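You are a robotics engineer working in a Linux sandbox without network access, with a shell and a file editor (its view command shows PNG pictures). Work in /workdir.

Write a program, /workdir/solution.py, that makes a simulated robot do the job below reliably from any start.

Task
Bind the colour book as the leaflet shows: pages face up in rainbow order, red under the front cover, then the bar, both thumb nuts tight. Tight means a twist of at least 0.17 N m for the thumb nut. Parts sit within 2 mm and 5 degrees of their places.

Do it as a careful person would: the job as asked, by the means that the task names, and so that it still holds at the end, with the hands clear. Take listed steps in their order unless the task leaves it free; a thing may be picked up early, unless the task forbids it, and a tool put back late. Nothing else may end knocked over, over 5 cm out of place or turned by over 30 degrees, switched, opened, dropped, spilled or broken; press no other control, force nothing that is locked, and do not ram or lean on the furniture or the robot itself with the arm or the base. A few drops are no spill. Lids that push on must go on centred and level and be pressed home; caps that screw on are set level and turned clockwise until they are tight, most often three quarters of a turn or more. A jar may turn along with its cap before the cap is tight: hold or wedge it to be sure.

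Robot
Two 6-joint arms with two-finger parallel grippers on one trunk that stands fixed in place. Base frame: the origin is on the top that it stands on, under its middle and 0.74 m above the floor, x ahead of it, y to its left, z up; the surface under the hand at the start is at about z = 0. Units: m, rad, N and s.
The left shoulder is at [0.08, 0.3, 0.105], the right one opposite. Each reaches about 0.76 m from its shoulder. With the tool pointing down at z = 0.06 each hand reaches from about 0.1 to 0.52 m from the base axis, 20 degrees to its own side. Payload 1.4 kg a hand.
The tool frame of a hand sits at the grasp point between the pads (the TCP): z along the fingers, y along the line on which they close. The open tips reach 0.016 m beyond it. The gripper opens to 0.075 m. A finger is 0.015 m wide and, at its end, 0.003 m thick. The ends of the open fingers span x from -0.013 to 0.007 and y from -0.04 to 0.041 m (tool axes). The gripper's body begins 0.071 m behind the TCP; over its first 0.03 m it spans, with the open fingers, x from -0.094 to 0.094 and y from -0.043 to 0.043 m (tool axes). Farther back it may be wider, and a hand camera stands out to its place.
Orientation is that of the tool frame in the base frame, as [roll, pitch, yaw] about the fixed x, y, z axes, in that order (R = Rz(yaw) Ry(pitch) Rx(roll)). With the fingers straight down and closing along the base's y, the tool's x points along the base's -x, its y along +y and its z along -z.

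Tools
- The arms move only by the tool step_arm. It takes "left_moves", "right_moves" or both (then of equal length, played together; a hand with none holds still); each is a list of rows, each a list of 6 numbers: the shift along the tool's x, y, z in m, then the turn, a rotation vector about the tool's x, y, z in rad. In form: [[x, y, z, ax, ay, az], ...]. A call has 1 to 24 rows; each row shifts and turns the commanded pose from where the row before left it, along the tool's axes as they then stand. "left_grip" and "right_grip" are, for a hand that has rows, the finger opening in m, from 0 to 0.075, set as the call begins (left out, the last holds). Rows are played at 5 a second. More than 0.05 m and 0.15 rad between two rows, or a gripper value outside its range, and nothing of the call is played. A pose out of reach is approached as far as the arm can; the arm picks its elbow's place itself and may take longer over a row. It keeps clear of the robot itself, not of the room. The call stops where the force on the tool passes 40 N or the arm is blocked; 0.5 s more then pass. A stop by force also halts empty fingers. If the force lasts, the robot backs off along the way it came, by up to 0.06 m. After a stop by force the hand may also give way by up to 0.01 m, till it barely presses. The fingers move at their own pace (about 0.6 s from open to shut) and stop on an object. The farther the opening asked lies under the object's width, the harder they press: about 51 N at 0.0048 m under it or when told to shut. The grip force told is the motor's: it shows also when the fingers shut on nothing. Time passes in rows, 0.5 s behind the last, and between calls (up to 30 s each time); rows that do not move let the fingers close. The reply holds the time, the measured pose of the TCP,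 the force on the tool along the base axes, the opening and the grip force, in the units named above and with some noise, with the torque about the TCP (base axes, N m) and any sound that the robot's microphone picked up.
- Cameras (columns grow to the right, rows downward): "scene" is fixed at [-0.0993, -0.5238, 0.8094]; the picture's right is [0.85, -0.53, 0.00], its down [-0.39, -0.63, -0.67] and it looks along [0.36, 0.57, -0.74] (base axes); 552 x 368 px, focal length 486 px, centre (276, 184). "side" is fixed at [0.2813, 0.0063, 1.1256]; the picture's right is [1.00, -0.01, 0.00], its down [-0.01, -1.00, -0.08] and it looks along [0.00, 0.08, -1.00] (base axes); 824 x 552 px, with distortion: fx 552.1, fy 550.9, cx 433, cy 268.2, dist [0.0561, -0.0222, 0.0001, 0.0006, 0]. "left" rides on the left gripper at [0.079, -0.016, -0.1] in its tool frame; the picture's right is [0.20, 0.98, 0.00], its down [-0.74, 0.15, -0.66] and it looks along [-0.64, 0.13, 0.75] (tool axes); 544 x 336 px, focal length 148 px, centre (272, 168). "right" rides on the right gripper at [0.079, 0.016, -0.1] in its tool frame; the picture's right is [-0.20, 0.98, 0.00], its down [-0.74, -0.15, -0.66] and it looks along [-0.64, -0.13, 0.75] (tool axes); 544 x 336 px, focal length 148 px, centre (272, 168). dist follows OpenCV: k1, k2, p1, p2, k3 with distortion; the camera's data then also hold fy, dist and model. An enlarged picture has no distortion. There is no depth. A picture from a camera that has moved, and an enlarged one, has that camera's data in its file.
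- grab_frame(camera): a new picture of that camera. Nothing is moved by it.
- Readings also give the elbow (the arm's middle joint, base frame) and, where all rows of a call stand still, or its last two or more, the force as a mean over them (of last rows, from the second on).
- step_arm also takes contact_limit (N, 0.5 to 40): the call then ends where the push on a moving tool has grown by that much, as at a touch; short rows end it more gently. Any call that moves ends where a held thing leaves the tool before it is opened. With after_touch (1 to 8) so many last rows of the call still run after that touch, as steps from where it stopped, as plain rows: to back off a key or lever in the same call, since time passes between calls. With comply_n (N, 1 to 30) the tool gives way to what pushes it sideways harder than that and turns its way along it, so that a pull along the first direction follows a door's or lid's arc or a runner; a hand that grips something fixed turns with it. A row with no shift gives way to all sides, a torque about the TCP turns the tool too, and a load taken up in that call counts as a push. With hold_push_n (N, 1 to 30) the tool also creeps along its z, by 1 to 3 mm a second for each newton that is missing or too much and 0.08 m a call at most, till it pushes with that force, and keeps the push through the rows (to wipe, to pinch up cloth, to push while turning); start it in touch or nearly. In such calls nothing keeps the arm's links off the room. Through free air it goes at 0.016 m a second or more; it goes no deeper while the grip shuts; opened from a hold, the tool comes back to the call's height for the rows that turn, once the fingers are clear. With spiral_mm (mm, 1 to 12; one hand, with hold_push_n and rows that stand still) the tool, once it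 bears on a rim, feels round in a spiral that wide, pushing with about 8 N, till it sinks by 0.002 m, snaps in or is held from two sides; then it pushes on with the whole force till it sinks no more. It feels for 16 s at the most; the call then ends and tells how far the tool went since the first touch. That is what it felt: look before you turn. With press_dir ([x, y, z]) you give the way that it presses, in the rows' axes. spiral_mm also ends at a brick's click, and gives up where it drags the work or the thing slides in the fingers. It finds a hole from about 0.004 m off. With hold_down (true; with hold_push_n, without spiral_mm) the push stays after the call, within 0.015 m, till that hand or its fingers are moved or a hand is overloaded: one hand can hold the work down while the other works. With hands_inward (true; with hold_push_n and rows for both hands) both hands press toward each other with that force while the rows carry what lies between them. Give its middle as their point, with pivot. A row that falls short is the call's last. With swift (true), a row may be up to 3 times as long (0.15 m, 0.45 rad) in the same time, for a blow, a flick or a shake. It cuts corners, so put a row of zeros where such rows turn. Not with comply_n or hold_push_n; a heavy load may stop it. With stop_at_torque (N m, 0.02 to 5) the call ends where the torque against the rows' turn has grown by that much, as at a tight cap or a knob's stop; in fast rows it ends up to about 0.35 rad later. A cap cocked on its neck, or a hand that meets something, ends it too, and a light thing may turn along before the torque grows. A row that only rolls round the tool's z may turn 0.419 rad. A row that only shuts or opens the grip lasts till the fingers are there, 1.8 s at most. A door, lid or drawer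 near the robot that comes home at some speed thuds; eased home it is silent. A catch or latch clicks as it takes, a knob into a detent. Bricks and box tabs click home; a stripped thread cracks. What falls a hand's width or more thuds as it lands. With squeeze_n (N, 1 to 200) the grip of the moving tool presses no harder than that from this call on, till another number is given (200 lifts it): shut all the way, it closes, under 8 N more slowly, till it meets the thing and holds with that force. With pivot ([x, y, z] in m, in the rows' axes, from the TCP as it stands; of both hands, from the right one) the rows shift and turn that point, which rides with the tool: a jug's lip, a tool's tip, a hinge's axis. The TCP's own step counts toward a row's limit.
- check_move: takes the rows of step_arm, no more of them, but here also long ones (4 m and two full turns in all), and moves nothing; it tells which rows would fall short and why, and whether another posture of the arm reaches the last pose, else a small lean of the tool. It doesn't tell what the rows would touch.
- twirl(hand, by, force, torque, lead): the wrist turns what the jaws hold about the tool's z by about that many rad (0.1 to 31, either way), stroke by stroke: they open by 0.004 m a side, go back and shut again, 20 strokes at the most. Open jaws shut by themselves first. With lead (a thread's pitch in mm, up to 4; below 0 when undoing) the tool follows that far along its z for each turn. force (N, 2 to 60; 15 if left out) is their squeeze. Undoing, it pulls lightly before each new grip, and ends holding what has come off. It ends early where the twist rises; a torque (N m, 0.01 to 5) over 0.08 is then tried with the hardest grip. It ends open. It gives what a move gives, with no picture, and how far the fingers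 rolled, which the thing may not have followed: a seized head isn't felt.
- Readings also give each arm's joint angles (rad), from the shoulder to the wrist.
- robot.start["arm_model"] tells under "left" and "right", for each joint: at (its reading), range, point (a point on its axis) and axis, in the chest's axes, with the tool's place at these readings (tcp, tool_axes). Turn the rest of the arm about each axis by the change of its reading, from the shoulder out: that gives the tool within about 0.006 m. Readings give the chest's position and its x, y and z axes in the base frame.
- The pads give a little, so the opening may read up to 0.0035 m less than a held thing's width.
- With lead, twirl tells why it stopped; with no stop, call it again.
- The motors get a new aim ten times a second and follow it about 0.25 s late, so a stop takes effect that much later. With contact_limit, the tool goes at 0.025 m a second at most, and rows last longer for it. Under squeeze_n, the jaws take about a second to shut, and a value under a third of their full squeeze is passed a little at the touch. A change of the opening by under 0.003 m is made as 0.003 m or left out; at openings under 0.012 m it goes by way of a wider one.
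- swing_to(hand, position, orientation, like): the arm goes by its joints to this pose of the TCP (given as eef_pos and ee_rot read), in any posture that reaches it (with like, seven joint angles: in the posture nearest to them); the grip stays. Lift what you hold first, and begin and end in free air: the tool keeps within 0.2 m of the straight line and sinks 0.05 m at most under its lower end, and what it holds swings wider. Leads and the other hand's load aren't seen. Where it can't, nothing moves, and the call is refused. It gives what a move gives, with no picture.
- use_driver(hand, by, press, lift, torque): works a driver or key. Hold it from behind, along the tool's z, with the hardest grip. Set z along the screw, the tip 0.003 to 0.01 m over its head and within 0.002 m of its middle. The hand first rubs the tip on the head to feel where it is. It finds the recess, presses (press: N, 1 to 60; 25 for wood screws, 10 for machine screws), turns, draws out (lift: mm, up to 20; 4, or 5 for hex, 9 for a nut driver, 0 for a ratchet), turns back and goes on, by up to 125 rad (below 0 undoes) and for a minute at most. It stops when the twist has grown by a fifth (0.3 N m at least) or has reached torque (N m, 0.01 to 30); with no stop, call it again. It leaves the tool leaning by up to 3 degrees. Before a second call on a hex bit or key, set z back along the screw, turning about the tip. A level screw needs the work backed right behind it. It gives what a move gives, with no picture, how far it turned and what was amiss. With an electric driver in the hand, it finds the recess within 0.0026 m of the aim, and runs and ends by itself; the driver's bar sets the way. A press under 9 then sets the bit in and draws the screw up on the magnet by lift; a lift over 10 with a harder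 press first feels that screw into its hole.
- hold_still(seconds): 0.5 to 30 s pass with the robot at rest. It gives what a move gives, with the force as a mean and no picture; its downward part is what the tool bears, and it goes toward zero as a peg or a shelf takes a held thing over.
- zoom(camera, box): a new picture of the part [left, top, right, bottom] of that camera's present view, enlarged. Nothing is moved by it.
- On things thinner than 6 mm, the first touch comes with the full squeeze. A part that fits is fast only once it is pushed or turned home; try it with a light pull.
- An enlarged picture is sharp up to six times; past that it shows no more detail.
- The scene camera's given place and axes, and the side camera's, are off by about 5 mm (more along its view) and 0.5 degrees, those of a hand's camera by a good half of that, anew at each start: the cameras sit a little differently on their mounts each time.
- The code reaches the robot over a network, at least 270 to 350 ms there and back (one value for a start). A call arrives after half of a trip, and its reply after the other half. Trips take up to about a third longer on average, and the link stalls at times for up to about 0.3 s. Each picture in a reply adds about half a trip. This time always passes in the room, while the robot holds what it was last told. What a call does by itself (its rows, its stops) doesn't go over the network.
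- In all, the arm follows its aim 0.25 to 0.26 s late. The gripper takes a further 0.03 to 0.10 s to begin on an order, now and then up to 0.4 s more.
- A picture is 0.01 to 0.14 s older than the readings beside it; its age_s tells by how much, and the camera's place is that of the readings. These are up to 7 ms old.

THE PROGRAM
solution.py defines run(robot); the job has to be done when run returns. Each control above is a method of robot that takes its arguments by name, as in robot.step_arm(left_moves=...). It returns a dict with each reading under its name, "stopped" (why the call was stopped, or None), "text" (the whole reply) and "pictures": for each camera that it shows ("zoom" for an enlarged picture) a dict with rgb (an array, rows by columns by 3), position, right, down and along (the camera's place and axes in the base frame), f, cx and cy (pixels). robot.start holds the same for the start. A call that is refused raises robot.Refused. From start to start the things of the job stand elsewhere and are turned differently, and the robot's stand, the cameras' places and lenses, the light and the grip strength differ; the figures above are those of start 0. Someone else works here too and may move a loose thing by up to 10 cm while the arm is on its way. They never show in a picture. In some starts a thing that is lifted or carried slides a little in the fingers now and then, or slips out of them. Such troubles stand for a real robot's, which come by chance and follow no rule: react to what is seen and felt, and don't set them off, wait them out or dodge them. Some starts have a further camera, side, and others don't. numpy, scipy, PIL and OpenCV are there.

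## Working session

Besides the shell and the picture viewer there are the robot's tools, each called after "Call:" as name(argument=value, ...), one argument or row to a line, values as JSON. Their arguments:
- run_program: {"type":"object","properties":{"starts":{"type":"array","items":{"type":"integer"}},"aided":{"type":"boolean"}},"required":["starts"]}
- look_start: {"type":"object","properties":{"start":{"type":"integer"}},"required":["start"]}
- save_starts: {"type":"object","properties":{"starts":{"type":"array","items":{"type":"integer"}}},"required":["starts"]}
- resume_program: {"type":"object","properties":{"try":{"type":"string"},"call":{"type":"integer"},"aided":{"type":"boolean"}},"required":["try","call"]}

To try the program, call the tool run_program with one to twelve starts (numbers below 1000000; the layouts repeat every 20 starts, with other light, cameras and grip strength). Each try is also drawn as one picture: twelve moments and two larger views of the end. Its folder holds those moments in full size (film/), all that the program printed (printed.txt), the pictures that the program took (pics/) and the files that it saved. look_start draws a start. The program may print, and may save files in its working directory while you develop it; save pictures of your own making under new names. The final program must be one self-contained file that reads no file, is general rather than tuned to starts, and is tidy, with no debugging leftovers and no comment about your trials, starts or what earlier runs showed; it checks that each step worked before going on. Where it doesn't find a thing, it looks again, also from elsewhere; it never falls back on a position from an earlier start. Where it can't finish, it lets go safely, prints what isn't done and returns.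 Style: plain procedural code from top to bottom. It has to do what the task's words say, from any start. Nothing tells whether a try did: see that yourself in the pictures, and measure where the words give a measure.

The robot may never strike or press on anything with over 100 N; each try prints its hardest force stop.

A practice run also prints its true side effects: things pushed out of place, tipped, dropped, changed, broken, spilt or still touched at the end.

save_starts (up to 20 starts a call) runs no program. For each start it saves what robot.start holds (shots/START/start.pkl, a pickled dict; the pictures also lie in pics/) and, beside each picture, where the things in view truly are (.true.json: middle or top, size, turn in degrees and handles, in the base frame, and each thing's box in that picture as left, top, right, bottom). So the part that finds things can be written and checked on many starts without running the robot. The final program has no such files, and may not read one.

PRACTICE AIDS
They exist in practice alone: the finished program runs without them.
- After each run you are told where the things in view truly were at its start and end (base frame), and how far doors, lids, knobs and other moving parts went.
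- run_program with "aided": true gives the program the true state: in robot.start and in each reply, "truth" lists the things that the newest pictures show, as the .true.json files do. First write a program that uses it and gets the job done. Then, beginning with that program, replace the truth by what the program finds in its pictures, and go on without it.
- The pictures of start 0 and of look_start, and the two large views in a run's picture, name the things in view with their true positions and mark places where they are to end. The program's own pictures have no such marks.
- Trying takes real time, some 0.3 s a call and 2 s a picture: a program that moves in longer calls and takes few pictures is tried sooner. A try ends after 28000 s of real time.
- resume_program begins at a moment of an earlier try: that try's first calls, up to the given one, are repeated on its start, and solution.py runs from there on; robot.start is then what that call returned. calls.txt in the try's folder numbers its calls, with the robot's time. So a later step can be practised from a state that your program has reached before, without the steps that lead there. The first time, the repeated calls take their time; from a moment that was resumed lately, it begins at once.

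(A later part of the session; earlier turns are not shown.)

```bash
cd /workdir && cat dev/hand.py
```

```text
# ---------------------------------------------------------------- taking and putting down

def lowest_finger(T, width):
    return apply(T, np.vstack(finger_outline(width)))[:, 2].min()


def grasp_on(kind, lean=0.0):
    """The tool's pose on the middle of a part, in its frame."""
    tool = pointing_down(lean)
    return shift(z=-GRIP_DEPTH[kind] - lowest_finger(tool, 0)) @ tool


def choose_grasp(arm, kind, part, goal, most_lean):
    """A pose of the tool on a part, in its frame, that the arm reaches both where it is and at its goal; or None."""
    for lean in np.arange(0, most_lean + 1, 5) * DEG:
        grasps = [way_round @ grasp_on(kind, lean) for way_round in symmetries(kind if kind == 'nut' else 'bar')]
        for room, i in sorted((-room_at(arm, part @ grasp), i) for i, grasp in enumerate(grasps)):
            if -room > 0.1 and any(room_at(arm, goal @ end @ grasps[i]) > 0.1 for end in symmetries(kind)):
                return grasps[i]
    return None


def turn_to_suit(arm, goal):
    """Takes a symmetric load to be turned so that the arm has the most room at a goal."""
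    load = arm['load']
    load['pose'] = max((load['pose'] @ end for end in symmetries(load['kind'])),
                       key=lambda held: room_at(arm, goal @ inv(held)))


def holding(arm):
    """Whether the load is still between the fingers."""
    if arm['load'] is not None and abs(arm['width'] - SIZE[arm['load']['kind']][1] + MM) > 0.004:
        arm['load'] = None
    return arm['load'] is not None


def load_of(arm):
    return tool_of(arm) @ arm['load']['pose']


def check_load(arm, more=np.zeros((0, 3))):
    """Measures how the load sits in the hand. Gives the view, or None if the load is gone or can't be made out."""
    if not holding(arm):
        return None
    load = arm['load']
    view = look(arm, np.vstack([solid_of(load['kind'], load_of(arm)), more]))
    for spread in (NEAR, NEAR * [4, 1, 2, 2, 6, 2]):
        fit = measure(view, load['kind'], view['tool'] @ load['pose'], spread, turnable=False)
        if sound(fit):
            load['pose'] = inv(view['tool']) @ fit['pose']
            return view
    return None


def opening_for(arm, kind):
    return {arm['hand'] + '_grip': min(OPEN, SIZE[kind][1] + 0.025)}


def take(arm, kind, part, tool):
    """With the hand just over a pose, comes down to it and shuts the fingers. Tells whether they hold the part."""
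    short, over_table = tool_of(arm)[2, 3] - tool[2, 3], lowest_finger(tool_of(arm), arm['width'])
    if short > 1.2 * MM:
        lower_shoulder(arm, min(short, max(over_table, 2 * MM), 8 * MM), 2 if over_table > 3 * MM else 1)
    grip(arm, 0, 5, squeeze_n=SQUEEZE[kind])
    arm['load'] = dict(kind=kind, pose=inv(tool) @ part)
    return holding(arm)


def pick(arm, world, name, grasp):
    """Looks at a part once more, takes it and lifts it. A part that isn't there is struck from the world."""
    kind = kind_of(name)
    for _ in range(3):
        part = world[name]
        if not travel(arm, shift(z=HOVER) @ part @ grasp, **opening_for(arm, kind)):
            return False
        fit = inspect_fallen(arm, wheel_of(part)) if kind == 'nut' else inspect(arm, kind, part, ROUGH)
        if not (sound(fit) and is_part(fit, world, name, doubt=1.0)):
            strike(world, name, part)
            return False
        world[name] = min((resting(fit['pose']) @ end for end in symmetries(kind)), key=lambda T: norm(gap(T, part)))
        if tilt_of(world[name]) > tilt_of(part) + 6 * DEG:
            return False
        if norm(gap(world[name], part) * [1, 1, 1, 0.1, 0.1, 0.1 * (kind != 'nut')]) < 0.012:
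            break
    else:
        return False
    move(arm, world[name] @ grasp, step=0.012, learn=False)
    if take(arm, kind, world[name], world[name] @ grasp):
        rise(arm)
    if check_load(arm) is None:
        set_back(arm, world[name])
        return False
    return True


def let_go(arm):
    """Opens the fingers and draws them up."""
    width = OPEN if arm['load'] is None else min(OPEN, SIZE[arm['load']['kind']][1] + 0.016)
    arm['load'] = None
    grip(arm, width)
    rise(arm)


def set_back(arm, place):
    """Puts the load down, if there is one, so that neither it nor the fingers go lower than its underside there."""
    if holding(arm):
        turn_to_suit(arm, place)
        tool = place @ inv(arm['load']['pose'])
        floor = place[2, 3] - SIZE[arm['load']['kind']][2]
        travel(arm, shift(z=max(0, floor - lowest_finger(tool, arm['width'])) + 0.5 * MM) @ tool, learn=False)
    let_go(arm)


def clearance(points, T, low, high):
    """How far some points stay outside a rectangle."""
    xy = apply(inv(levelled(T)), points)[:, :2]
    return np.maximum(np.subtract(low, xy), xy - high).max(1).min(initial=1.0)


def obstacles(world, name):
    """The top faces of all that stands on the table, one part aside: each a pose and a rectangle round it."""
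    faces = []
    for T in world['boards']:
        faces.append((level([*T[:2, 3], LAID_OUT_ON['bar']], yaw_of(T)), (-0.165, -0.042), (0.085, 0.042)))
        faces.append((level([*T[:2, 3], LAID_OUT_ON['page']], yaw_of(T)), (-0.075, -0.042), (0.075, 0.042)))
    things = [(kind_of(other), world[other]) for other in LAYERS + NUTS if other in world and other != name]
    book = world.get('book', world['last seen'].get('book'))
    for kind, T in things + ([] if book is None else [('back cover', shift(z=0.05) @ book)]):
        half = np.array(SIZE[kind][:2]) / 2
        faces.append((T, -half, half))
    return faces


def free_spots(world, name):
    """Places for a part on the bare table between the arms, the better ones first."""
    kind = kind_of(name)
    length, width, height = SIZE[kind]
    ground = np.array([[x, y, 0] for x in np.linspace(-length / 2, length / 2, 7) for y in (-width / 2, width / 2)]
                      + [[0, -0.042, 0], [0, 0.042, 0]])
    hand = np.array([[x, y, 0] for x in (-0.125, -0.06, 0, 0.095) for y in (-0.045, 0, 0.045)])
    taken = obstacles(world, name)
    spots = []
    for x in np.arange(0.15, 0.3, 0.015):
        for y in np.arange(-0.06, 0.14, 0.015):
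            for yaw in [0.0] if kind == 'nut' else np.arange(-90, 91, 15) * DEG:
                spot = level([x, y, height], yaw)
                room = min([clearance(apply(spot, ground), *zone) for zone in taken]
                           + [norm(apply(spot, hand)[:, :2], axis=1).min() - 0.05])
                if room > 0.005:
                    spots.append((min(room, 0.025) - 0.01 * abs(yaw) - 0.01 * abs(y - 0.04), spot))
    return [spot for _, spot in sorted(spots, key=lambda entry: -entry[0])]


def put_aside(arm, world):
    """Puts the load down on a free spot, if the arm reaches one with the grasp that it has."""
    kind, held = arm['load']['kind'], arm['load']['pose']
    for spot in free_spots(world, kind)[:150]:
        if any(room_at(arm, spot @ end @ inv(held)) > 0.05 for end in symmetries(kind)):
            set_back(arm, spot)
            break


def relay(arms, world, name, arm, goal):
    """Moves a part to a free spot from which an arm can take it to its goal."""
    kind = kind_of(name)
    spots = free_spots(world, name)[:150]
    for helper in sorted(arms, key=lambda other: distance(tool_of(other, other['zero']), world[name])):
        if choose_grasp(helper, kind, world[name], world[name], 25) is None:
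            continue
        for spot in spots:
            grasp = choose_grasp(helper, kind, world[name], spot, 25)
            if grasp is not None and choose_grasp(arm, kind, spot, goal, 10 * (kind != 'nut')) is not None:
                make_way(arms, helper)
                if pick(helper, world, name, grasp):
                    set_back(helper, spot)
                    world[name] = spot
                return True
    return False


def leaning_hand(arm, world, name, frames, grasp, leans):
    """The first of some leans, at the first of some level frames, for which the hand has room; or None."""
    taken = obstacles(world, name) + [(shift(z=1.0), (-0.03, -0.03), (0.03, 0.03))]
    for lean in leans:
        for frame in frames:
            tool = shift(z=0.0025 * abs(lean) / MOST_LEAN) @ frame @ tilted(lean) @ grasp
            body = apply(tool, BODY)
            free = min(clearance(body[body[:, 2] < T[2, 3] + 0.003], T, low, high) for T, low, high in taken)
            if free > 0.01 and min(reach_to(arm, point) for point in body) > 0.07 and room_at(arm, tool) > 0.08:
                return lean, tool
    return None


def plan_tipping(arms, world, name):
    """An arm, and its tool's poses for taking up a fallen nut and for putting it down more upright; or None."""
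    nut, plans = world[name], []
    tilt, bearing = tilt_of(nut), np.arctan2(nut[1, 2], nut[0, 2])
    headings, leans = np.arange(0, 360, 30) * DEG, np.array([1, 0.5, 0]) * min(tilt, MOST_LEAN)
    here = [level(wheel_of(nut), yaw) for yaw in (headings if tilt > 170 * DEG else [bearing])]
    spots = [level([*spot[:2, 3], 0.012], yaw) for spot in free_spots(world, name)[:40:5] for yaw in headings]
    for arm in arms:
        for way_round in symmetries('bar'):
            grasp = way_round @ shift(z=0.012 - 0.003 * np.sin(tilt)) @ pointing_down()
            put = leaning_hand(arm, world, name, spots, grasp, -leans)
            taking = put and leaning_hand(arm, world, name, here, grasp, leans[leans <= max(0, tilt + put[0] - 0.7)])
            if taking:
                plans.append((max(tilt + put[0] - taking[0], 1.0), taking[0], arm, taking[1], put[1]))
    return min(plans, key=lambda plan: plan[:2])[2:] if plans else None


def tip_nut(arms, world, name):
    """Tips a fallen nut from its top onto its side, or from its side onto its boss. Tells whether it is in reach."""
    nut, plan = world[name], plan_tipping(arms, world, name)
    if plan is None:
        return False
    arm, start, end = plan
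    strike(world, name, nut)
    make_way(arms, arm)
    if travel(arm, shift(z=HOVER) @ start, **opening_for(arm, 'nut')):
        fit = inspect(arm, 'nut', nut, ROUGH)
        if (support(fit, 0, 1) or 0) > 0.6 and wheel_of(fit['pose'])[2] > 0:
            start = shift(*(fit['pose'] - nut)[:3, 3]) @ start
            move(arm, start, step=0.012, learn=False)
            if take(arm, 'nut', fit['pose'], start) and travel(arm, end, learn=False):
                strike(world, name, end)
    let_go(arm)
    return True


def fetch(arms, world, name, arm, goal):
    """Gets a part into an arm's hand, with a grasp that reaches its goal."""
    kind = kind_of(name)
    for _ in range(16):
        if name not in world and not find(arms, world, name):
            return False
        if kind == 'nut' and tilt_of(world[name]) > 10 * DEG:
            if not tip_nut(arms, world, name):
                return False
            continue
        grasp = choose_grasp(arm, kind, world[name], goal, 10 * (kind != 'nut'))
        if grasp is None:
            if not relay(arms, world, name, arm, goal):
                return False
            continue
        make_way(arms, arm)
        if pick(arm, world, name, grasp):
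            return True
    return False


def back_off(arm, world, name, afresh):
    """Draws the hand up after a step that failed. A part that it has lost, or put down to take it afresh, is struck."""
    if holding(arm):
        rise(arm)
    if afresh and holding(arm):
        put_aside(arm, world)
    if not holding(arm):
        strike(world, name, tool_of(arm))
        let_go(arm)


# ---------------------------------------------------------------- threading parts on the posts

def mouths_of(arm):
    """Where the load's holes open on its underside."""
    kind = arm['load']['kind']
    return apply(load_of(arm), holes(kind) - [0, 0, SIZE[kind][2]])


def tool_over(arm, book, height, post=0):
    """The tool's pose that holds the load on the posts' axes, its underside at some height over the back cover."""
    return seat(book, arm['load']['kind'], height, post) @ inv(arm['load']['pose'])


def book_under(arm, book):
    """The pose of the book as the load on its posts tells it."""
    return level([*mouths_of(arm).mean(0)[:2], book[2, 3]], yaw_of(load_of(arm))) @ shift(y=-HOLE_Y)


def sight_posts(arm, world):
    """Holds the load beside the posts and measures both. A book that isn't there is struck from the world."""
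    load = arm['load']
    for _ in range(4):
        held, book = load['pose'].copy(), world['book']
        beside = shift(*-ASIDE[load['kind']] * book[:3, 1]) @ tool_over(arm, book, POST_LENGTH + 0.004)
        travel(arm, shift(*-0.015 * book[:3, 1]) @ shift(z=0.008) @ beside, beside)
        view = check_load(arm, tips_of(book))
        if view is None:
            return False
        if norm(gap(load['pose'], held) * [1, 1, 1, 0.05, 0.05, 0.05]) > 0.002:
            continue
        fit = measure_posts(past_load(arm, view), book, np.array([2.5 * MM, 2.5 * MM, 0.8 * MM, 0.003, 0.003, 0.005]))
        if max(fit['found']) < 0.5:
            strike(world, 'book', book)
            return False
        note_book(world, fit['pose'])
        if distance(world['book'], book) < 0.003:
            return True
    return False


def tip_through_hole(arm, book):
    """The book's pose, corrected by where the nearer post's tip shows through its hole."""
    near = norm(tips_of(book) - camera_at(arm), axis=1).argmin()
    view = through_hole(look(arm, mouths_of(arm)[[near]]), arm['load']['kind'], load_of(arm), near)
    fit = measure_posts(view, book, np.array([1.5 * MM, 1.5 * MM, 0, 0, 0, 0]), [near])
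    return fit['pose'] if fit['found'][near] > 0.7 else book


def tips_in_holes(arm, book):
    """The book's pose by the tips that stand in the load's holes; None if they don't show."""
    kind, tips = arm['load']['kind'], tips_of(book)
    showing = (tips - mouths_of(arm))[:, 2].min() - SIZE[kind][2]
    view = check_load(arm)
    if view is None:
        return None
    spread = np.array([0.8 * MM, 0.8 * MM, 0.2 * MM, 0.002, 0.002, 0.01])
    fit = measure_posts(view, book_under(arm, book), spread, length=showing)
    found = upright(fit['pose'])
    return level([*found[:2, 3], book[2, 3]], yaw_of(found)) if max(fit['found']) > 0.5 else None


def dither(attempt):
    """Shifts on a widening spiral, so that no try repeats the one before."""
    return 0.3 * MM * np.sqrt(attempt) * np.array([np.cos(2.4 * attempt), np.sin(2.4 * attempt), 0])


def align(arm, book, sight, offset, height, posts=(0, 1)):
    """Creeps till the load's holes would meet points at an offset from the posts' tips if the shoulder lowered them.

    The load stays about some height over those points. Gives the book's pose as last seen, or None.
    """
    wrist, aim, way = slice(3, 4 + len(posts)), arm['q'], np.full(6, np.nan)
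    for attempt in range(14):
        book = sight(arm, book)
        if book is None:
            return None
        tool, J, mouths = tool_of(arm), forward(arm, arm['q'])[1], mouths_of(arm)
        rates = np.array([(carried(tool[:3, 3], mouth) @ J)[:3] for mouth in mouths])
        slant = rates[:, :2, 1] / rates[:, 2:, 1]
        to_go = tips_of(book)[list(posts)] + offset - mouths
        miss, spare = to_go[:, :2] - slant * to_go[:, 2:].clip(-2.8 * MM), -to_go[:, 2].max() - height
        if norm(miss, axis=1).max() < (0.3 + 0.025 * attempt) * MM and -1.7 * MM < spare < 2 * MM:
            break
        effect = (rates[:, :2] - slant[..., None] * rates[:, 2:]).reshape(-1, 6)[:, wrist]
        change = np.zeros(6)
        change[wrist] = np.linalg.lstsq(effect, miss.ravel(), rcond=None)[0]
        shifts = np.abs(change[wrist]) * np.abs(effect).max(0)
        change[wrist] *= (shifts >= min(0.2 * MM, shifts.max())) * (spare + height > 0.4 * MM)
        change[1] = spare / -J[2, 1] * (not -MM < spare < 1.3 * MM)
        aim = np.where(np.sign(change) == way, aim, edge_of_friction(arm, np.sign(change)))
        way = np.sign(change)
        aim = aim + way * np.maximum(np.abs(change), LEAST_CREEP)
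        arm['way'] = np.where(way == 0, arm['way'], way)
        if not command(arm, [aim]):
            return None
    return book


def pass_rim(arm, world, book, sight, depth, height, tries):
    """Gets the load's holes past a rim, some depth under the posts' tips. Gives the book's pose, or None."""
    for attempt in range(tries):
        if attempt == 0 or tilt_of(load_of(arm)) > 1.2 * DEG:
            move(arm, tool_over(arm, book, POST_LENGTH - depth + height + 0.5 * MM), step=0.005, learn=depth == 0)
        book = align(arm, book, sight, dither(attempt) - [0, 0, depth], height)
        if book is None:
            return None
        rim = tips_of(book)[0, 2] - depth
        if not lower_shoulder(arm, mouths_of(arm)[:, 2].max() - rim + 0.0045) or check_load(arm) is None:
            return None
        over = mouths_of(arm)[:, 2].max() - rim
        if over < -2.3 * MM:
            return book
        if over > -1.2 * MM:
            cover = SIZE['back cover'][2]
            world['book height'] = np.clip(book[2, 3] + 0.5 * over, cover - 2 * MM, cover + 2 * MM)
            book = shift(z=world['book height'] - book[2, 3]) @ book
    return None


def draw_near(arm, book):
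    """Pulls the book in by the load on its posts, if it stands too far out for the nuts to be turned freely."""
    excess = max(reach_to(arm, tip) for tip in tips_of(book)) - EASY_REACH
    if excess > 0.003:
        move(arm, shift(x=-min(excess + 0.003, 0.012)) @ tool_of(arm), step=0.003, learn=False)


def slide_on(arm, world):
    """Lowers the load over the tips, the steps under the threads and the shanks, till it is just over the stack."""
    book = pass_rim(arm, world, world['book'], tip_through_hole, 0, OVER_TIPS, 2)
    if book is None:
        return False
    book = pass_rim(arm, world, book_under(arm, book), tips_in_holes, THREAD_LENGTH, OVER_STEPS[arm['load']['kind']], 6)
    if book is None:
        return False
    book, floor = book_under(arm, book), stack_height(world)
    overhang = book[2, 3] + floor - lowest_finger(tool_over(arm, book, floor), arm['width'])
    end = floor + max(0, overhang + 0.3 * MM)
    if move(arm, tool_over(arm, book, end), step=0.005, learn=False):
        draw_near(arm, book)
    return check_load(arm) is not None and mouths_of(arm)[:, 2].max() < book[2, 3] + end + 0.004


def lies_on_stack(arm, world, name, book):
    """Looks whether a part has become the book's top layer, and if so enters it."""
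    stacked = dict(world, stack=world['stack'] + [name])
    for back in (0, 0.03):
        if back:
            travel(arm, raised(tool_of(arm)) @ shift(-back, 0, -back))
        fits = inspect_book(arm, stacked, book, NEAR if back == 0 else ROUGH * LEVEL)
        if fits:
            world['stack'].append(name)
            world.pop(name, None)
            note_book(world, fits[1]['pose'])
            return True
    return False


def add_layer(arms, world, name):
    """Threads a part on the posts and checks that it lies flat on the stack."""
    arm, kind = arms[0], kind_of(name)
    for attempt in range(12):
        if 'book' not in world and not find([arm] if holding(arm) else arms, world, 'book'):
            return False
        goal = seat(world['book'], kind, stack_height(world))
        if not holding(arm) and not fetch(arms, world, name, arm, goal):
            return False
        turn_to_suit(arm, goal)
        if sight_posts(arm, world) and slide_on(arm, world):
            note_book(world, book_under(arm, world['book']))
            let_go(arm)
            strike(world, name, goal)
            if lies_on_stack(arm, world, name, world['book']):
                return True
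        else:
            back_off(arm, world, name, afresh=attempt % 3 == 2)
    return False
```

```bash
cd /workdir && cat dev/nut.py
```

```text
# ---------------------------------------------------------------- the nuts
# A heading is the way that the hand faces while it points straight down.

def over_nut(nut, heading):
    return level(nut[:3, 3], heading) @ grasp_on('nut')


def heading_of(tool):
    return yaw_of(tool @ HALF_TURN)


def stroke_of(arm, nut):
    """The widest run of headings through which the arm can turn a nut, in clockwise order."""
    best, headings = [], []
    for heading in bearing_of(arm, nut) + np.arange(110, -111, -5) * DEG:
        tool = over_nut(nut, heading)
        if slack(arm, joints_for(arm, tool)) < 0.07:
            headings = []
        elif room_at(arm, tool) > 0.09:
            headings = headings + [heading]
        best = max(best, headings, key=len)
    return best


def clear_heading(arm, book, post):
    """The heading at which the hand's camera best sees the bar past the fingers."""
    nut, to_other = seat(book, 'nut', POST_LENGTH, post), yaw_of(book) + np.pi * post
    headings = bearing_of(arm, nut) + np.arange(110, -111, -5) * DEG
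    return min(headings, key=lambda heading: abs(np.cos(heading - to_other) + 0.3)
               - 0.1 * np.sin(heading - yaw_of(book)) + 9 * (room_at(arm, over_nut(nut, heading)) < 0.09))


def book_by_bar(arm, world, book, spread):
    """The book's pose as a close look at the bar tells it, or None."""
    fit = measure_top(arm, world, book, spread * LEVEL)
    return levelled(fit['pose']) @ inv(top_of(world)[1]) if sound(fit, 0.3, 0.7, count=2) else None


def spot_book(arm, world):
    """Enters the book's pose after a look at its bar. A book that isn't there is struck from the world."""
    book = book_by_bar(arm, world, world['book'], ROUGH)
    if book is None:
        book = book_by_bar(arm, world, world['book'], ROUGH * [2, 2, 1, 1, 1, 3])
    if book is None:
        strike(world, 'book', world['book'])
    else:
        note_book(world, book)
    return book is not None


def sight_tip(arm, world, post):
    """Holds a nut over a post. Gives how far the tip stands from the middle of the bar's hole, or None."""
    heading = clear_heading(arm, world['book'], post)
    for _ in range(4):
        before = world['book']
        travel(arm, nut_over(arm, before, POST_LENGTH + 0.022, post, heading) @ shift(-0.006))
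        if check_load(arm) is None:
            return None
        book = book_by_bar(arm, world, before, ROUGH)
        if book is None:
            strike(world, 'book', before)
            return None
        note_book(world, book)
        if distance(book, before) < 0.003:
            view = past_load(arm, look(arm, tips_of(book)[[post]]))
            fit = measure_posts(view, book, np.array([MM, MM, 0, 0, 0, 0]), [post])
            return (fit['pose'] - book)[:3, 3].clip(-0.7 * MM, 0.7 * MM) * (fit['found'][post] > 0.6)
    return None


def nut_over(arm, book, height, post, heading):
    """The tool's pose at a heading that holds the nut level on a post's axis, at some height over the back cover."""
    nut = seat(book, 'nut', height, post)
    tool = nut @ inv(arm['load']['pose'])
    return turned_about(tool, nut[:3, 3], heading - heading_of(tool))


def turned_about(T, centre, angle):
    return level(centre, angle) @ shift(*-centre) @ T


def comes_along(arm, world, book, post):
    """Tries the nut in the hand with a short pull. If its thread has caught, the book comes along and is set down."""
    def line_of_sight(seen):
        ray = tips_of(seen)[post] - camera_at(arm)
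        return ray / norm(ray)

    before, low = line_of_sight(book), tool_of(arm)
    move(arm, shift(z=0.009) @ low, step=0.004, learn=False)
    seen = book_by_bar(arm, world, shift(z=0.004) @ book, ROUGH)
    if seen is None or norm(line_of_sight(seen) - before) > norm(line_of_sight(seen) - line_of_sight(book)):
        return False
    return move(arm, low, step=0.003, learn=False)


def set_on(arm, world, post):
    """Lowers the nut in the hand till the post's tip is inside it."""
    offset = sight_tip(arm, world, post)
    if offset is None:
        return False
    book, depth_error = world['book'], np.zeros(3)
    move(arm, nut_over(arm, book, POST_LENGTH + OVER_TIPS + 3 * MM, post, heading_of(tool_of(arm))), step=0.006)

    def sight(arm, book):
        return book_by_bar(arm, world, shift(z=world['book height'] - book[2, 3]) @ book, NEAR * 0.6)

    for attempt in range(6):
        aim = offset + depth_error + dither(2 * attempt)
        book = check_load(arm) and align(arm, book, sight, aim, OVER_TIPS, [post])
        if book is None or not lower_shoulder(arm, (mouths_of(arm) - tips_of(book))[post, 2] + LEAD_IN + 0.002):
            return False
        book = check_load(arm) and sight(arm, book)
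        if book is None:
            return False
        note_book(world, book)
        tip = tips_of(book)[post]
        miss, ray = mouths_of(arm)[0] - tip, tip - camera_at(arm)
        sunk = (tip[2] + tips_of(world['book'])[post, 2]) / 2 - mouths_of(arm)[0, 2]
        if (sunk > 0.65 * LEAD_IN and norm(miss[:2]) < 0.003) or comes_along(arm, world, book, post):
            return True
        depth_error = ray * np.clip(miss[2], -1.5 * MM, 1.5 * MM) / ray[2]
    return False


def turn_nut(arm, tool, centre, start, end, sought):
    """Turns the nut clockwise from one angle to another.

    Gives the twist felt beyond that of a nut that runs freely, read over again near a sought one; None after a stop.
    """
    angles = np.linspace(start, end, int(end - start) + 2)[1:]
    if not move(arm, *(turned_about(tool, centre, -angle) for angle in angles), learn=False, push=PRESS):
        return None
    if sought == SEATED:
        arm['twists'].append(arm['twist'])
    readings, free = [arm['twist']], np.median(arm['twists'][:20])
    while len(readings) < 3 and np.mean(readings) - free > sought - 0.02 and command(arm, []):
        readings.append(arm['twist'])
    return np.mean(readings) - free


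def release(arm):
    move(arm, tool_of(arm), learn=False)
    let_go(arm)


def inspect_nut(arm, world, post, heading):
    """Looks at the nut on a post. Gives its pose and its height over the bar, or None."""
    height = stack_height(world) + 0.003
    for spread in (NEAR * [1.5, 1.5, 2, 1, 1, 2], ROUGH * [2, 2, 1, 1, 1, 3]):
        before = world['book']
        travel(arm, raised(over_nut(seat(before, 'nut', height, post), heading)), **opening_for(arm, 'nut'))
        book = book_by_bar(arm, world, before, spread)
        if book is not None:
            note_book(world, book)
            fit = inspect(arm, 'nut', seat(book, 'nut', height, post), np.array([MM, MM, 2 * MM, 0.01, 0.01, 0]))
            if sound(fit):
                return levelled(fit['pose']), (fit['pose'] - seat(book, 'nut', stack_height(world), post))[2, 3]
    if book is None:
        strike(world, 'book', before)
    elif (support(measure_posts(fit['view'], book, np.array([MM, MM, 0, 0, 0, 0]), [post]), 14 + post) or 0) > 0.7:
        world['nuts on'].remove(post)
    return None


def clear_of_bar(arm, height):
    """Whether the fingers hold the nut well, and stay clear of the bar when the nut is some height over it."""
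    if check_load(arm) is None:
        return False
    depth = load_of(arm)[2, 3] - lowest_finger(tool_of(arm), arm['width'])
    return 0.004 < depth < SIZE['nut'][2] + max(height, 0) - 0.3 * MM


def regrip(arm, nut, heading, height):
    """Takes hold of a nut on its post, at least some height over the bar. Tells whether that went well."""
    tool = over_nut(nut, heading)
    return travel(arm, shift(z=0.004) @ tool, learn=False) and take(arm, 'nut', nut, tool) and clear_of_bar(arm, height)


def running_stroke(arm, thread, span):
    """Turns the nut in the hand by some angle or till it seats, in short steps once it is near the bar."""
    tool, centre, turned = tool_of(arm), mouths_of(arm)[0], 0.0
    while turned < span - 0.05 and not thread['seated']:
        step = min(max(0.35, (thread['height'] - MM) / PITCH * 2 * np.pi), span - turned)
        twist = turn_nut(arm, tool, centre, turned, turned + step, SEATED)
        if twist is None:
            return
        turned += step
        thread.update(seated=twist > SEATED, height=thread['height'] - step / (2 * np.pi) * PITCH)


def run_down(arm, world, post):
    """Runs the nut on a post down stroke by stroke. Tells whether it is both felt and seen to sit on the bar."""
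    thread = world['threads'][post]
    for _ in range(60):
        seen = inspect_nut(arm, world, post, clear_heading(arm, world['book'], post))
        if seen is None:
            return False
        nut, height = seen
        turned_along = abs(wrap(yaw_of(world['book']) - thread['book yaw']))
        if height < 1.5 * MM and (thread['seated'] or turned_along > 20 * DEG):
            return True
        thread.update(seated=False, height=np.clip(thread['height'], height - 1.5 * MM, height + 0.5 * MM))
        headings = stroke_of(arm, nut)
        if len(headings) < 4 or turned_along > 40 * DEG:
            return False
        if regrip(arm, nut, headings[0], thread['height'] - 1.5 * MM):
            running_stroke(arm, thread, headings[0] - headings[-1])
        release(arm)
    return False


def add_nut(arms, world, post):
    """Sets a nut on a post, with the arm that can turn it farthest there, and runs it down to the bar."""
    name = NUTS[len(world['nuts on']) - (post in world['nuts on'])]
    for attempt in range(8):
        busy = [arm for arm in arms if holding(arm)]
        if 'book' not in world and not find(busy or arms, world, 'book'):
            return False
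        world.setdefault('home', world['book'])
        goal = seat(world['book'], 'nut', POST_LENGTH, post)
        arm = max(busy or arms, key=lambda arm: len(stroke_of(arm, goal)))
        if post not in world['nuts on']:
            if not busy and not fetch(arms, world, name, arm, goal):
                return False
            if not set_on(arm, world, post):
                back_off(arm, world, name, afresh=attempt % 3 == 2)
                continue
            strike(world, name, goal)
            world['nuts on'].append(post)
            world['threads'][post] = {'height': POST_LENGTH - LEAD_IN - stack_height(world), 'seated': False,
                                      'book yaw': yaw_of(world['book']), 'past seat': 0.0}
            for end in stroke_of(arm, goal)[-1:]:
                bearing = bearing_of(arm, goal)
                running_stroke(arm, world['threads'][post], wrap(heading_of(tool_of(arm)) - bearing) + bearing - end)
            release(arm)
        make_way(arms, arm)
        if run_down(arm, world, post):
            return True
    return False


# ---------------------------------------------------------------- tightening

def stands_at(book, place, leeway=1):
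    return distance(book, place) < 0.012 * leeway and abs(gap(book, place)[5]) < 5 * DEG * leeway


def plan_shift(arms, world, place):
    """An arm, its grasp on the bar, and the book's poses on as much of the way to a place as it reaches; or None."""
    book, top = world['book'], top_of(world)[1]
    for share, lean in product((1, 0.75, 0.5, 0.25), (0, 6 * DEG, 12 * DEG)):
        way = [moved(book, gap(place, book) * part) for part in np.linspace(0, share, 7)]
        plans = [(arm, top @ end @ grasp_on('bar', lean)) for arm in arms for end in symmetries('bar')]
        rooms = [room_at(arm, *(T @ grasp for T in way)) for arm, grasp in plans]
        if max(rooms) > 0.09:
            return *plans[np.argmax(rooms)], way
    return None


def shift_book(arms, world, place):
    """Moves the book by its bar, just clear of the table, till it is seen at a place."""
    for _ in range(10):
        plan = ('book' in world or find(arms, world, 'book')) and plan_shift(arms, world, place)
        if not plan:
            return False
        (arm, grasp, way), top = plan, top_of(world)[1]
        make_way(arms, arm)
        arrived = travel(arm, raised(way[0] @ grasp), **opening_for(arm, 'bar'))
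        if not (arrived and spot_book(arm, world)) or distance(world['book'], way[0]) > 0.015:
            continue
        book = world['book']
        if stands_at(book, place):
            return True
        if move(arm, book @ grasp, step=0.012, learn=False) and take(arm, 'bar', book @ top, book @ grasp):
            move(arm, *(shift(z=0.003) @ T @ grasp for T in [book] + way[1:]), way[-1] @ grasp, step=0.01, learn=False)
            note_book(world, load_of(arm) @ inv(top))
        release(arm)
    return False


def working_place(helper, world, post):
    """Where the book stands while a nut is tightened: with its other end toward the helping arm."""
    x, y, z = world['home'][:3, 3]
    middle = [min(x, WORKING_X), y, z]
    return level(middle, bearing_of(helper, shift(*middle)) + np.pi * (1 - post))


def hold_on(book, post):
    """The tool's pose, leaning away from a nut, whose fingers take the whole stack by its other end."""
    end = book @ level([0, 0, 0], np.pi * (1 - post)) @ shift(-HOLD_X, 0, HOLD_Z)
    return end @ pointing_down(MOST_LEAN) @ shift(z=-FINGERTIP)


def way_in(arm, tool):
    """A pose from which the hand reaches out to another without swinging wide."""
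    bearing = arm['side'] * bearing_of(arm, tool) / DEG
    return viewpoint(arm, 0.25, bearing, bearing)


def hold_book(arm, world, post):
    """Takes hold of the book where it stands. Tells whether the stack is between the fingers."""
    hold = hold_on(world['book'], post)
    if not (travel(arm, way_in(arm, hold), **opening_for(arm, 'page')) and travel(arm, raised(hold))):
        return False
    book = book_by_bar(arm, world, world['book'], ROUGH)
    if book is None:
        return False
    hold = hold_on(book, post)
    return move(arm, hold, step=0.008, learn=False) and take(arm, 'page', book, hold)


def tightening_stroke(arm, thread, span):
    """Turns the nut in the hand by some angle or till it is tight, in ever shorter steps. Tells whether it is tight."""
    tool, centre, turned, twist = tool_of(arm), mouths_of(arm)[0], 0.0, 0.0
    while turned < span - 0.02 and twist < TIGHT:
        step = (TIGHT + 0.12 - twist) / WIND_UP
        if twist < TIGHT / 2:
            step = min(max(step, GIVE - thread['past seat']), 0.45, span - turned)
        twist = turn_nut(arm, tool, centre, turned, turned + step, TIGHT)
        if twist is None:
            return False
        turned += step
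        thread['past seat'] += step
    return twist >= TIGHT and clear_of_bar(arm, 0)


def turn_till_tight(arm, world, post):
    """Turns a nut that is seen to sit on the bar till it is tight, in strokes that keep clear of the other hand."""
    start = world['book']
    across = heading_of(hold_on(start, post)) - 85 * DEG
    for _ in range(12):
        seen = inspect_nut(arm, world, post, across)
        if seen is None or not stands_at(world['book'], start, 3):
            return False
        nut, height = seen
        headings = [heading for heading in stroke_of(arm, nut) if abs(wrap(heading - across)) < 40 * DEG]
        if len(headings) < 4:
            return False
        held = regrip(arm, nut, headings[0], 0)
        tight = held and tightening_stroke(arm, world['threads'][post], headings[0] - headings[-1])
        release(arm)
        if tight:
            return height < 1.5 * MM
    return False


def tighten(arms, world, post):
    """Tightens a nut while the book is held. One that is tight before the stack has given is tried in a new hold."""
    (arm, helper), felt_tight = arms, 0
    for _ in range(8):
        if not shift_book(arms, world, working_place(helper, world, post)):
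            return False
        park(arm)
        if hold_book(helper, world, post):
            felt_tight += turn_till_tight(arm, world, post)
        park(arm)
        release(helper)
        travel(helper, way_in(helper, tool_of(helper)))
        if felt_tight >= (1 if world['threads'][post]['past seat'] > GIVE else 3):
            return True
    return False


def return_book(arms, world, _):
    return shift_book(arms, world, world['home'])


# ---------------------------------------------------------------- the job

def clear_hands(arms, world):
    """Puts down whatever is still held, and takes both hands away."""
    for arm in arms:
        if holding(arm):
            put_aside(arm, world)
        park(arm)


def bind(arms, world):
    steps = [(add_layer, name, name + ' on the posts') for name in LAYERS if name not in world['stack']]
    for action, outcome in ((add_nut, 'on its post'), (tighten, 'tight')):
        steps += [(action, post, f'{side} nut {outcome}') for post, side in enumerate(('left', 'right'))]
    steps.append((return_book, None, 'book back in its place'))
    try:
        while steps and steps[0][0](arms, world, steps[0][1]):
            steps.pop(0)
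    except arms[0]['robot'].Refused as refusal:
        print('The robot refused a call:', refusal)
    clear_hands(arms, world)
    print('Not done: ' + ', '.join(step[2] for step in steps) if steps else 'The book is bound.')


def run(robot):
    arms = [make_arm(robot, 'left'), make_arm(robot, 'right')]
    arms[0]['other'], arms[1]['other'] = arms[::-1]
    world = {'stack': [], 'nuts on': [], 'threads': {}, 'last seen': {}, 'colours': dict(HUE_AND_SATURATION),
             'book height': SIZE['back cover'][2]}
    for arm in arms[::-1]:
        survey(arm, world)
    name_marks(arms, world)
    bind(arms, world)
```

```bash
cd /workdir && cat dev/det.py dev/trace.py dev/t.sh dev/load.py dev/embed.py
```

```text
# ---------------------------------------------------------------- finding parts

def candidates(view, kind, height, count):
    """Level poses at which a part's outline shows in the picture, laid flat as seen from above."""
    cell = (1.0 if kind == 'nut' else 1.5) * MM
    centre = view['camera'][:2, 3] + 0.13 * view['camera'][:2, 2]
    xs, ys = (np.arange(c - 0.26, c + 0.26, cell) for c in centre)
    ground = np.dstack([*np.meshgrid(xs, ys), np.full((len(ys), len(xs)), height)])
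    uv = project(view, ground)
    clear = cv2.erode(sample(view['clear'], uv), np.ones((3, 3)))
    field = cv2.GaussianBlur(edge_field(sample(view['image'], uv)) * clear[..., None], (0, 0), 1.5) * 3.75
    edges = outline(kind, np.array([0, 0, 1.0]))
    edges = edges[edges[:, 6] != 1] if kind == 'nut' else edges[edges[:, 6] < 4]
    yaws = [0.0] if kind == 'nut' else np.arange(-90, 90, 3) * DEG
    r = int(np.abs(edges[:, :2]).max() * 1.1 / cell) + 2
    scores = []
    for yaw in yaws:
        col, row = (apply(level([0, 0, 0], yaw), edges[:, :3])[:, :2] / cell + r).round().astype(int).T
        angle = 2 * (np.arctan2(edges[:, 4], edges[:, 3]) + yaw + np.pi / 2)
        kernel = np.zeros((2, 2 * r + 1, 2 * r + 1), np.float32)
        kernel[:, row, col] = np.array([np.cos(angle), np.sin(angle)]) / len(edges)
        scores.append(sum(cv2.filter2D(field[..., i], -1, kernel[i], borderType=cv2.BORDER_CONSTANT)
                          for i in range(2)))
    best, which = np.max(scores, 0), np.argmax(scores, 0)
    peaks = np.argwhere((best == cv2.dilate(best, np.ones((11, 11)))) & (best > 0.22))
    peaks = sorted(map(tuple, peaks), key=lambda at: -best[at])[:count]
    return [level(ground[at], yaws[which[at]]) for at in peaks]


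def colours_at(view, T, points):
    uv = project(view, apply(T, points))
    return sample(view['rgb'], uv)[sample(view['clear'], uv) > 0.99]


def hole_contrast(view, kind, T):
    """How plainly the less plain of a part's holes shows at a pose."""
    contrasts = []
    for centre in holes(kind):
        inner, outer = (colours_at(view, T, arc(centre, r, 0, 12)[:, :3]) for r in (1.8 * MM, 6.2 * MM))
        if min(len(inner), len(outer)) > 8:
            around = np.median(outer, 0)
            contrasts.append((norm(inner - around, axis=1).mean() - norm(outer - around, axis=1).mean())
                             / (norm(around) + 40))
    return min(contrasts, default=0.0)


def face_colour(view, kind, T):
    """Hue in degrees, saturation and brightness of the plain strip that carries the holes."""
    if kind == 'nut':
        points = arc([0, 0, 0], 8 * MM, 0, 24)[:, :3]
    else:
        xs = np.r_[-0.069, -0.062, np.linspace(-0.036, 0.036, 9), 0.062, 0.069]
        points = np.array([[x, holes(kind)[0, 1] + y, 0] for x in xs for y in (-4 * MM, 4 * MM)])
    colours = colours_at(view, T, points)
    colour = np.median(colours, 0) if len(colours) else np.zeros(3)
    return cv2.cvtColor(colour.reshape(1, 1, 3).astype(np.float32) / 255, cv2.COLOR_RGB2HSV)[0, 0]


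def colour_gap(a, b):
    """How unlike two colours are. Glare changes the saturation much more than the hue, unless the colour is pale."""
    hue = wrap((a[0] - b[0]) * DEG) / (10 * DEG) * min(a[1], b[1], 0.4) / 0.4
    return np.hypot(hue, (min(a[1], 0.6) - min(b[1], 0.6)) / 0.15)


def navy(colour):
    return 205 < colour[0] < 262 and colour[2] < 0.55


def brass_share(fit):
    """How much of what a fitted nut covers in the picture has the colour of brass."""
    view = fit['view']
    covered = view['clear'] > without(view, [solid_of('nut', fit['pose'])], 0)['clear']
    hue, saturation, _ = cv2.cvtColor(view['rgb'] / 255, cv2.COLOR_RGB2HSV)[covered].T
    return ((28 < hue) & (hue < 58) & (saturation > 0.2)).sum() / max(1, len(hue))


def measure(view, kind, guess, spread, turnable=True):
    """Fits a part near a guessed pose. A page is turned end for end if its holes show on the other side."""
    spread = np.r_[spread[:5], 0.2] if kind == 'nut' else spread
    edges = outline(kind, eye_in(view, guess))
    T = search(view, edges if kind in ('nut', 'bar') else edges[edges[:, 6] < 4], guess, spread)
    if turnable and kind in ('page', 'front cover'):
        if hole_contrast(view, kind, T @ HALF_TURN) > hole_contrast(view, kind, T) + 0.04:
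            T, guess = T @ HALF_TURN, guess @ HALF_TURN
    fit = refine(view, outline(kind, eye_in(view, T)), T, guess, spread)
    sides = [support(fit, i, least=8) for i in range(2 if kind == 'nut' else 4)]
    return dict(fit, kind=kind, view=view, sides=sorted(side for side in sides if side is not None),
                holes=hole_contrast(view, kind, fit['pose']), colour=face_colour(view, kind, fit['pose']))


def sound(fit, least=0.5, mean=0.75, count=3):
    """Whether enough of a part's outline was found to rely on the fit."""
    sides = fit['sides']
    in_view = sides and fit['clear'].mean() > 0.3 if fit['kind'] == 'nut' else len(sides) >= count
    return bool(in_view) and sides[0] >= least and np.mean(sides) >= mean


def measure_posts(view, book, spread, which=(0, 1), length=0.0095):
    """Fits the posts' tips near a guessed pose of the back cover. Tells for each post how much of it was found."""
    edges = post_outline(eye_in(view, book), length)
    edges = edges[np.isin(edges[:, 6] % 2, which)]
    fit = refine(view, edges, search(view, edges, book, spread), book, spread)
    return dict(fit, found=[support(fit, 10 + i, 12 + i, 14 + i) or 0.0 for i in (0, 1)])


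def measure_fallen(view, point):
    """Fits a nut near a point, whether it lies on its boss, on its top or on its side."""
    lies = [(0, 0), (np.pi, 0)] + [(np.pi / 2, yaw) for yaw in np.arange(0, 360, 30) * DEG]
    fits = []
    for tilt, yaw in lies:
        fit = dict(pose=level(point, yaw) @ tilted(tilt) @ shift(z=NUT_WHEEL / 2))
        for size in (7 * MM, 1.5 * MM):
            fit = measure(view, 'nut', fit['pose'], np.array([size, size, size, 0.17, 0.17, 0.17]))
        fits.append(fit)
    return max(fits, key=lambda fit: (fit['hits'] - 0.55 * fit['clear']).sum())


# ---- development tracing
import pickle, time
np.set_printoptions(precision=1, suppress=True, linewidth=220)
_T = dict(depth=0, clock=0, call=0, f=open('trace.txt', 'w'), pic=0)
def _say(*a): print('%4d %5.0f' % (_T['call'], _T['clock']), ' ' * _T['depth'], *a, file=_T['f'], flush=True)
def _p(T): return '(%.1f %.1f %.1f y%.1f t%.1f)' % (*T[:3, 3] * 1e3, yaw_of(T) / DEG, tilt_of(T) / DEG)
def _s(x):
    if isinstance(x, dict):
        if 'hand' in x: return x['hand'][0].upper()
        if 'sides' in x: return 'fit[%s %s s%s h%.2f hs%s c(%.0f %.2f %.2f)]' % (x['kind'], _p(x['pose']), [round(v, 2) for v in x['sides']], x['holes'], '%.2f' % (support(x, 4, 5) or 0), *x['colour'])
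        if 'found' in x: return 'posts[%s %s n%s]' % (_p(x['pose']), [round(v, 2) for v in x['found']], [int((x['clear'] & (x['numbers'] % 2 == i)).sum()) for i in (0, 1)])
        if 'rgb' in x: return 'v%s' % x.get('id')
        return ''
    if isinstance(x, np.ndarray): return _p(x) if x.shape == (4, 4) else str(x * 1e3) if x.size <= 6 and x.ndim == 1 else ''
    if isinstance(x, (list, tuple)): return '[' + ' '.join(_s(v) for v in x[:9]) + ']'
    if callable(x): return ''
    if isinstance(x, float): return '%.4f' % x
    return str(x)
def _wrap(name, enter=False, after=None, args=True):
    f = globals()[name]
    def g(*a, **k):
        text = ' '.join(_s(v) for v in a) if args else ''
        if enter: _say('>', name, text); _T['depth'] += 1
        try: r = f(*a, **k)
        finally: _T['depth'] -= enter
        _say('<' if enter else ' ', name, '' if enter else text, '=', _s(r), after(r, *a) if after else '')
        return r
    globals()[name] = g
class _Robot:
    def __init__(s, robot): s.r = robot; s.start = robot.start; s.Refused = robot.Refused
    def __getattr__(s, n):
        def call(**k):
            r = getattr(s.r, n)(**k); _T['call'] += 1; _T['clock'] = r.get('clock', _T['clock']); _T['last'] = r
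            if r.get('stopped'): _say('STOP', n, r['stopped'])
            odd = [l[:150] for l in r['text'].split('\n') if l.strip() and not l.startswith(('left_', 'right_', 'chest', 'clock', 'left joints allow', 'right joints allow', 'stopped', 'stops so far'))]
            if odd and n not in ('zoom', 'grab_frame'): _say('TEXT', odd[:3])
            if n == 'twirl': _say('TWIRL', k, [l for l in r['text'].split('\n') if not l.startswith(('left_', 'right_', 'chest', 'clock'))])
            return r
        return call
_look = look
def look(arm, *a, **k):
    v = _look(arm, *a, **k); v['id'] = _T['call']
    ok, jpg = cv2.imencode('.jpg', v['rgb'].astype(np.uint8), [cv2.IMWRITE_JPEG_QUALITY, 97, cv2.IMWRITE_JPEG_SAMPLING_FACTOR, cv2.IMWRITE_JPEG_SAMPLING_FACTOR_444])
    with open('views%d.pkl' % (v['id'] // 700), 'ab') as f:
        pickle.dump(dict(id=v['id'], jpg=jpg, camera=v['camera'], tool=v['tool'], f=v['f'], centre=v['centre'], width=arm['width'], load=arm['load'], q=v['q'], way=v['way'], hand=arm['hand']), f)
    return v
def _truth(*names): return [(t['name'][-5:], t['centre'], t.get('yaw'), t.get('tilt')) for t in _T['last'].get('truth', []) if any(n in t['name'] for n in names)]
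def _force(arm): return np.array(_T['last'].get(arm['hand'] + '_ft_force', [0, 0, 0]))
def _z(r, arm, *a): return ('z %s' % (mouths_of(arm)[:, 2] * 1e3) if arm['load'] else 'tool %s' % _p(tool_of(arm))) + ' F%s' % _force(arm)
for _n in ('survey', 'scan', 'find', 'pick', 'relay', 'fetch', 'add_layer', 'sight_posts', 'slide_on', 'pass_rim', 'inspect_book', 'set_back', 'add_nut', 'run_down', 'shift_book', 'tighten', 'hold_book', 'turn_till_tight', 'set_on', 'lies_on_stack', 'back_off', 'tip_nut'):
    if _n in globals(): _wrap(_n, True)
_measure = measure
def _fallen(*a, f=measure_fallen):
    g = globals(); m, g['measure'] = g['measure'], _measure
    try: return f(*a)
    finally: g['measure'] = m
measure_fallen = _fallen
_wrap('measure_fallen'); _wrap('measure'); _wrap('measure_posts'); _wrap('set_aim')
_wrap('calibrate_mount', after=lambda r, arm: gap(arm['mount'], arm['given mount'])[:3] * 1e3)
_wrap('calibrate', after=lambda r, arm, *a: (len(arm['sightings']), (arm['errors'] * 1e3).round().astype(int).tolist()))
_wrap('name_marks', args=False, after=lambda r, arms, w: ' '.join(k + _p(v) for k, v in w.items() if isinstance(v, np.ndarray)))
_wrap('check_load', after=lambda r, arm, *a: arm['load'] and _p(inv(pointing_down()) @ arm['load']['pose']) + ' w%.1f ' % (arm['width'] * 1e3) + _z(r, arm))
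for _n in ('lower_shoulder',): _wrap(_n, after=_z)
def _m(r, arm, *a): return '' if r is None else 'M %s' % ((mouths_of(arm) - tips_of(r)[:len(mouths_of(arm))]).ravel() * 1e3)
for _n in ('tip_through_hole', 'tips_in_holes'): _wrap(_n, after=_m, args=False)
def _helper(h):
    h = dict(h); take_reading(h, _T['last']); return 'H%s' % (apply(tool_of(h), [0, 0, FINGERTIP]) * 1e3)
def _rel():
    t = _T['last'].get('truth', [])
    return ' '.join('%s%d' % (x['name'][-3], x['yaw']) for x in sorted(t, key=lambda x: -x['centre'][1]) if x['name'] in ('binding bar', 'thumb nut') and x['centre'][2] > 0.03)
_wrap('turn_nut', args=False, after=lambda r, arm, tool, c, a, b, s: 'to %.0f raw %.2f w%.1f %s %s %s' % (b / DEG, arm['twist'], arm['width'] * 1e3, _p(tool_of(arm)), _rel(), _helper(arm['other']) if s > 0.1 else ''))
_wrap('running_stroke', args=False, after=lambda r, arm, t, span: 'span %.2f h %.2f seated %s' % (span, t['height'] * 1e3, t['seated']))
_wrap('tightening_stroke', args=False, after=lambda r, arm, t, s: 'past %.0f' % (t['past seat'] / DEG))
_wrap('plan_shift', args=False)
_wrap('comes_along', args=False); _wrap('inspect_nut', args=False); _wrap('sight_tip', args=False); _wrap('clear_of_bar', args=False)
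_wrap('book_by_bar', args=False, after=lambda r, arm, *a: '' if r is None or not arm['load'] else 'M %s' % (min(mouths_of(arm) - tips_of(r), key=norm) * 1e3))
_wrap('move', after=lambda r, arm, *a: (gap(tool_of(arm), a[-1]) * 1e3, _force(arm)))
_wrap('travel', after=lambda r, arm, *a: gap(tool_of(arm), a[-1]) * 1e3)
def _keep(name):
    f = globals()[name]
    def g(arms, world, *a):
        _save(arms, world, (name,) + a)
        return f(arms, world, *a)
    globals()[name] = g
def _save(arms, world, at):
    pictures = {h: {k: (np.zeros((336, 544, 0)) if k == 'rgb' else v) for k, v in arms[0]['robot'].start['pictures'][h].items()} for h in ('left', 'right')}
    with open('states.pkl', 'ab') as f:
        pickle.dump(dict(call=_T['call'], clock=_T['clock'], arms=[{k: v for k, v in arm.items() if k not in ('robot', 'sightings', 'reply', 'other')} for arm in arms], world=world, pictures=pictures, at=at), f)
    _say('STATE', at)
for _n in ('add_layer', 'add_nut', 'tighten'):
    if _n in globals(): _keep(_n)
_run = run
def run(robot):
    try:
        robot = _Robot(robot)
        if robot.start['clock'] < 1: return _run(robot)
        import base64, zlib
        states = pickle.loads(zlib.decompress(base64.b64decode(_STATES)))
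        state = min(states, key=lambda s: abs(s['clock'] - robot.start['clock']))
        _T['call'], _T['clock'], _T['last'] = state['call'], robot.start['clock'], robot.start
        _say('RESUME', state['at'], state['clock'], list(robot.start))
        first, robot.start = robot.start, dict(robot.start, pictures=state['pictures'])
        for arm in state['arms']:
            arm['robot'] = robot; arm.setdefault('twists', [])
            if state['at'] == 'end': take_reading(arm, first); lose_aim(arm)
        A = state['arms']; A[0]['other'], A[1]['other'] = A[::-1]
        for t in state['world'].get('threads', {}).values(): t.setdefault('past seat', 0.0)
        state['world'].setdefault('threads', {}); state['world'].setdefault('book height', 0.005)
        globals().get('experiment', globals().get('bind'))(state['arms'], state['world'])
    except Exception:
        import traceback; _say(traceback.format_exc()); print(traceback.format_exc()[-600:])
# t.sh run from to [exclude pattern] [width]
awk -v a=$2 -v b=$3 '$1>=a && $1<=b' /workdir/runs/$1/trace.txt | grep -v -E "${4:-ZZZ}" | sed 's/array//g; s/F\[0 0 0\]//; s/\([ [(-]\)0\.\([0-9]\)/\1.\2/g; s/, / /g' | tr -s ' ' | cut -c1-${5:-190}
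import pickle, json, glob, time
for _f in ('const','geo','vis','det','arm'): exec(open(f'/workdir/dev/{_f}.py').read())
np.set_printoptions(precision=3,suppress=True,linewidth=200)
def rpose(r,h): return pose(Rotation.from_euler('xyz',r[h+'_ee_rot']).as_matrix(),r[h+'_eef_pos'])
def draw(view,X,im=None,col=(0,255,255),k=1):
    if im is None: im=cv2.resize(view['rgb'],None,fx=k,fy=k,interpolation=cv2.INTER_CUBIC).clip(0,255).astype(np.uint8)
    for u in (project(view,X)+.5)*k-.5:
        if np.abs(u).max()<9000: cv2.circle(im,tuple(np.round(u).astype(int).tolist()),0 if k==1 else 1,col,-1)
    return im
def sheet(ims,n,f='/tmp/a.png'):
    ims=list(ims)+[np.zeros_like(ims[0])]*(-len(ims)%n)
    cv2.imwrite(f,np.vstack([np.hstack(ims[i:i+n]) for i in range(0,len(ims),n)])[:,:,::-1])
def things(s):
    th={}
    for f in glob.glob(f'/workdir/shots/{s}/pics/*.true.json'):
        for t in json.load(open(f))['things']: th[(t['name'],tuple(t['centre']))]=t
    return list(th.values())
def start_of(s): return pickle.load(open(f'/workdir/shots/{s}/start.pkl','rb'))
def review(e,width=0.053):
    v=e['view']; p=dict(rgb=v['rgb'],f=v['f'],cx=v['centre'][0]+.5,cy=v['centre'][1]+.5)
    return make_view(p,v['camera'],v['tool'],e.get('width',width))
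def crop(im,u,w,h):
    u=np.round(u).astype(int); im=np.pad(im,((h,h),(w,w),(0,0))); u=np.clip(u,0,[im.shape[1]-2*w,im.shape[0]-2*h])
    return im[u[1]:u[1]+2*h,u[0]:u[0]+2*w]
def views(run):
    out={}
    for name in glob.glob(f'/workdir/runs/{run}/views*.pkl'):
      with open(name,'rb') as f:
        while True:
            try: e=pickle.load(f)
            except EOFError: break
            out[e['id']]=e
    return out
def view_of(e):
    rgb=cv2.imdecode(e['jpg'],1).astype(np.float32)
    return dict(make_view(dict(rgb=rgb,f=e['f'],cx=e['centre'][0]+.5,cy=e['centre'][1]+.5),e['camera'],e['tool'],e['width']),q=e['q'],way=e['way'])
import sys,pickle,zlib,base64
out=[]
for a in sys.argv[1:]:
    run,call=a.split(':'); S=[]
    with open(f'/workdir/runs/{run}/states.pkl','rb') as f:
        while True:
            try: S.append(pickle.load(f))
            except EOFError: break
    s=min(S,key=lambda s:abs(s['call']-int(call))); print(run,s['call'],s['clock'],s['at']); out.append(s)
open('/workdir/solution.py','a').write('_STATES = %r\n'%base64.b64encode(zlib.compress(pickle.dumps(out))))
```

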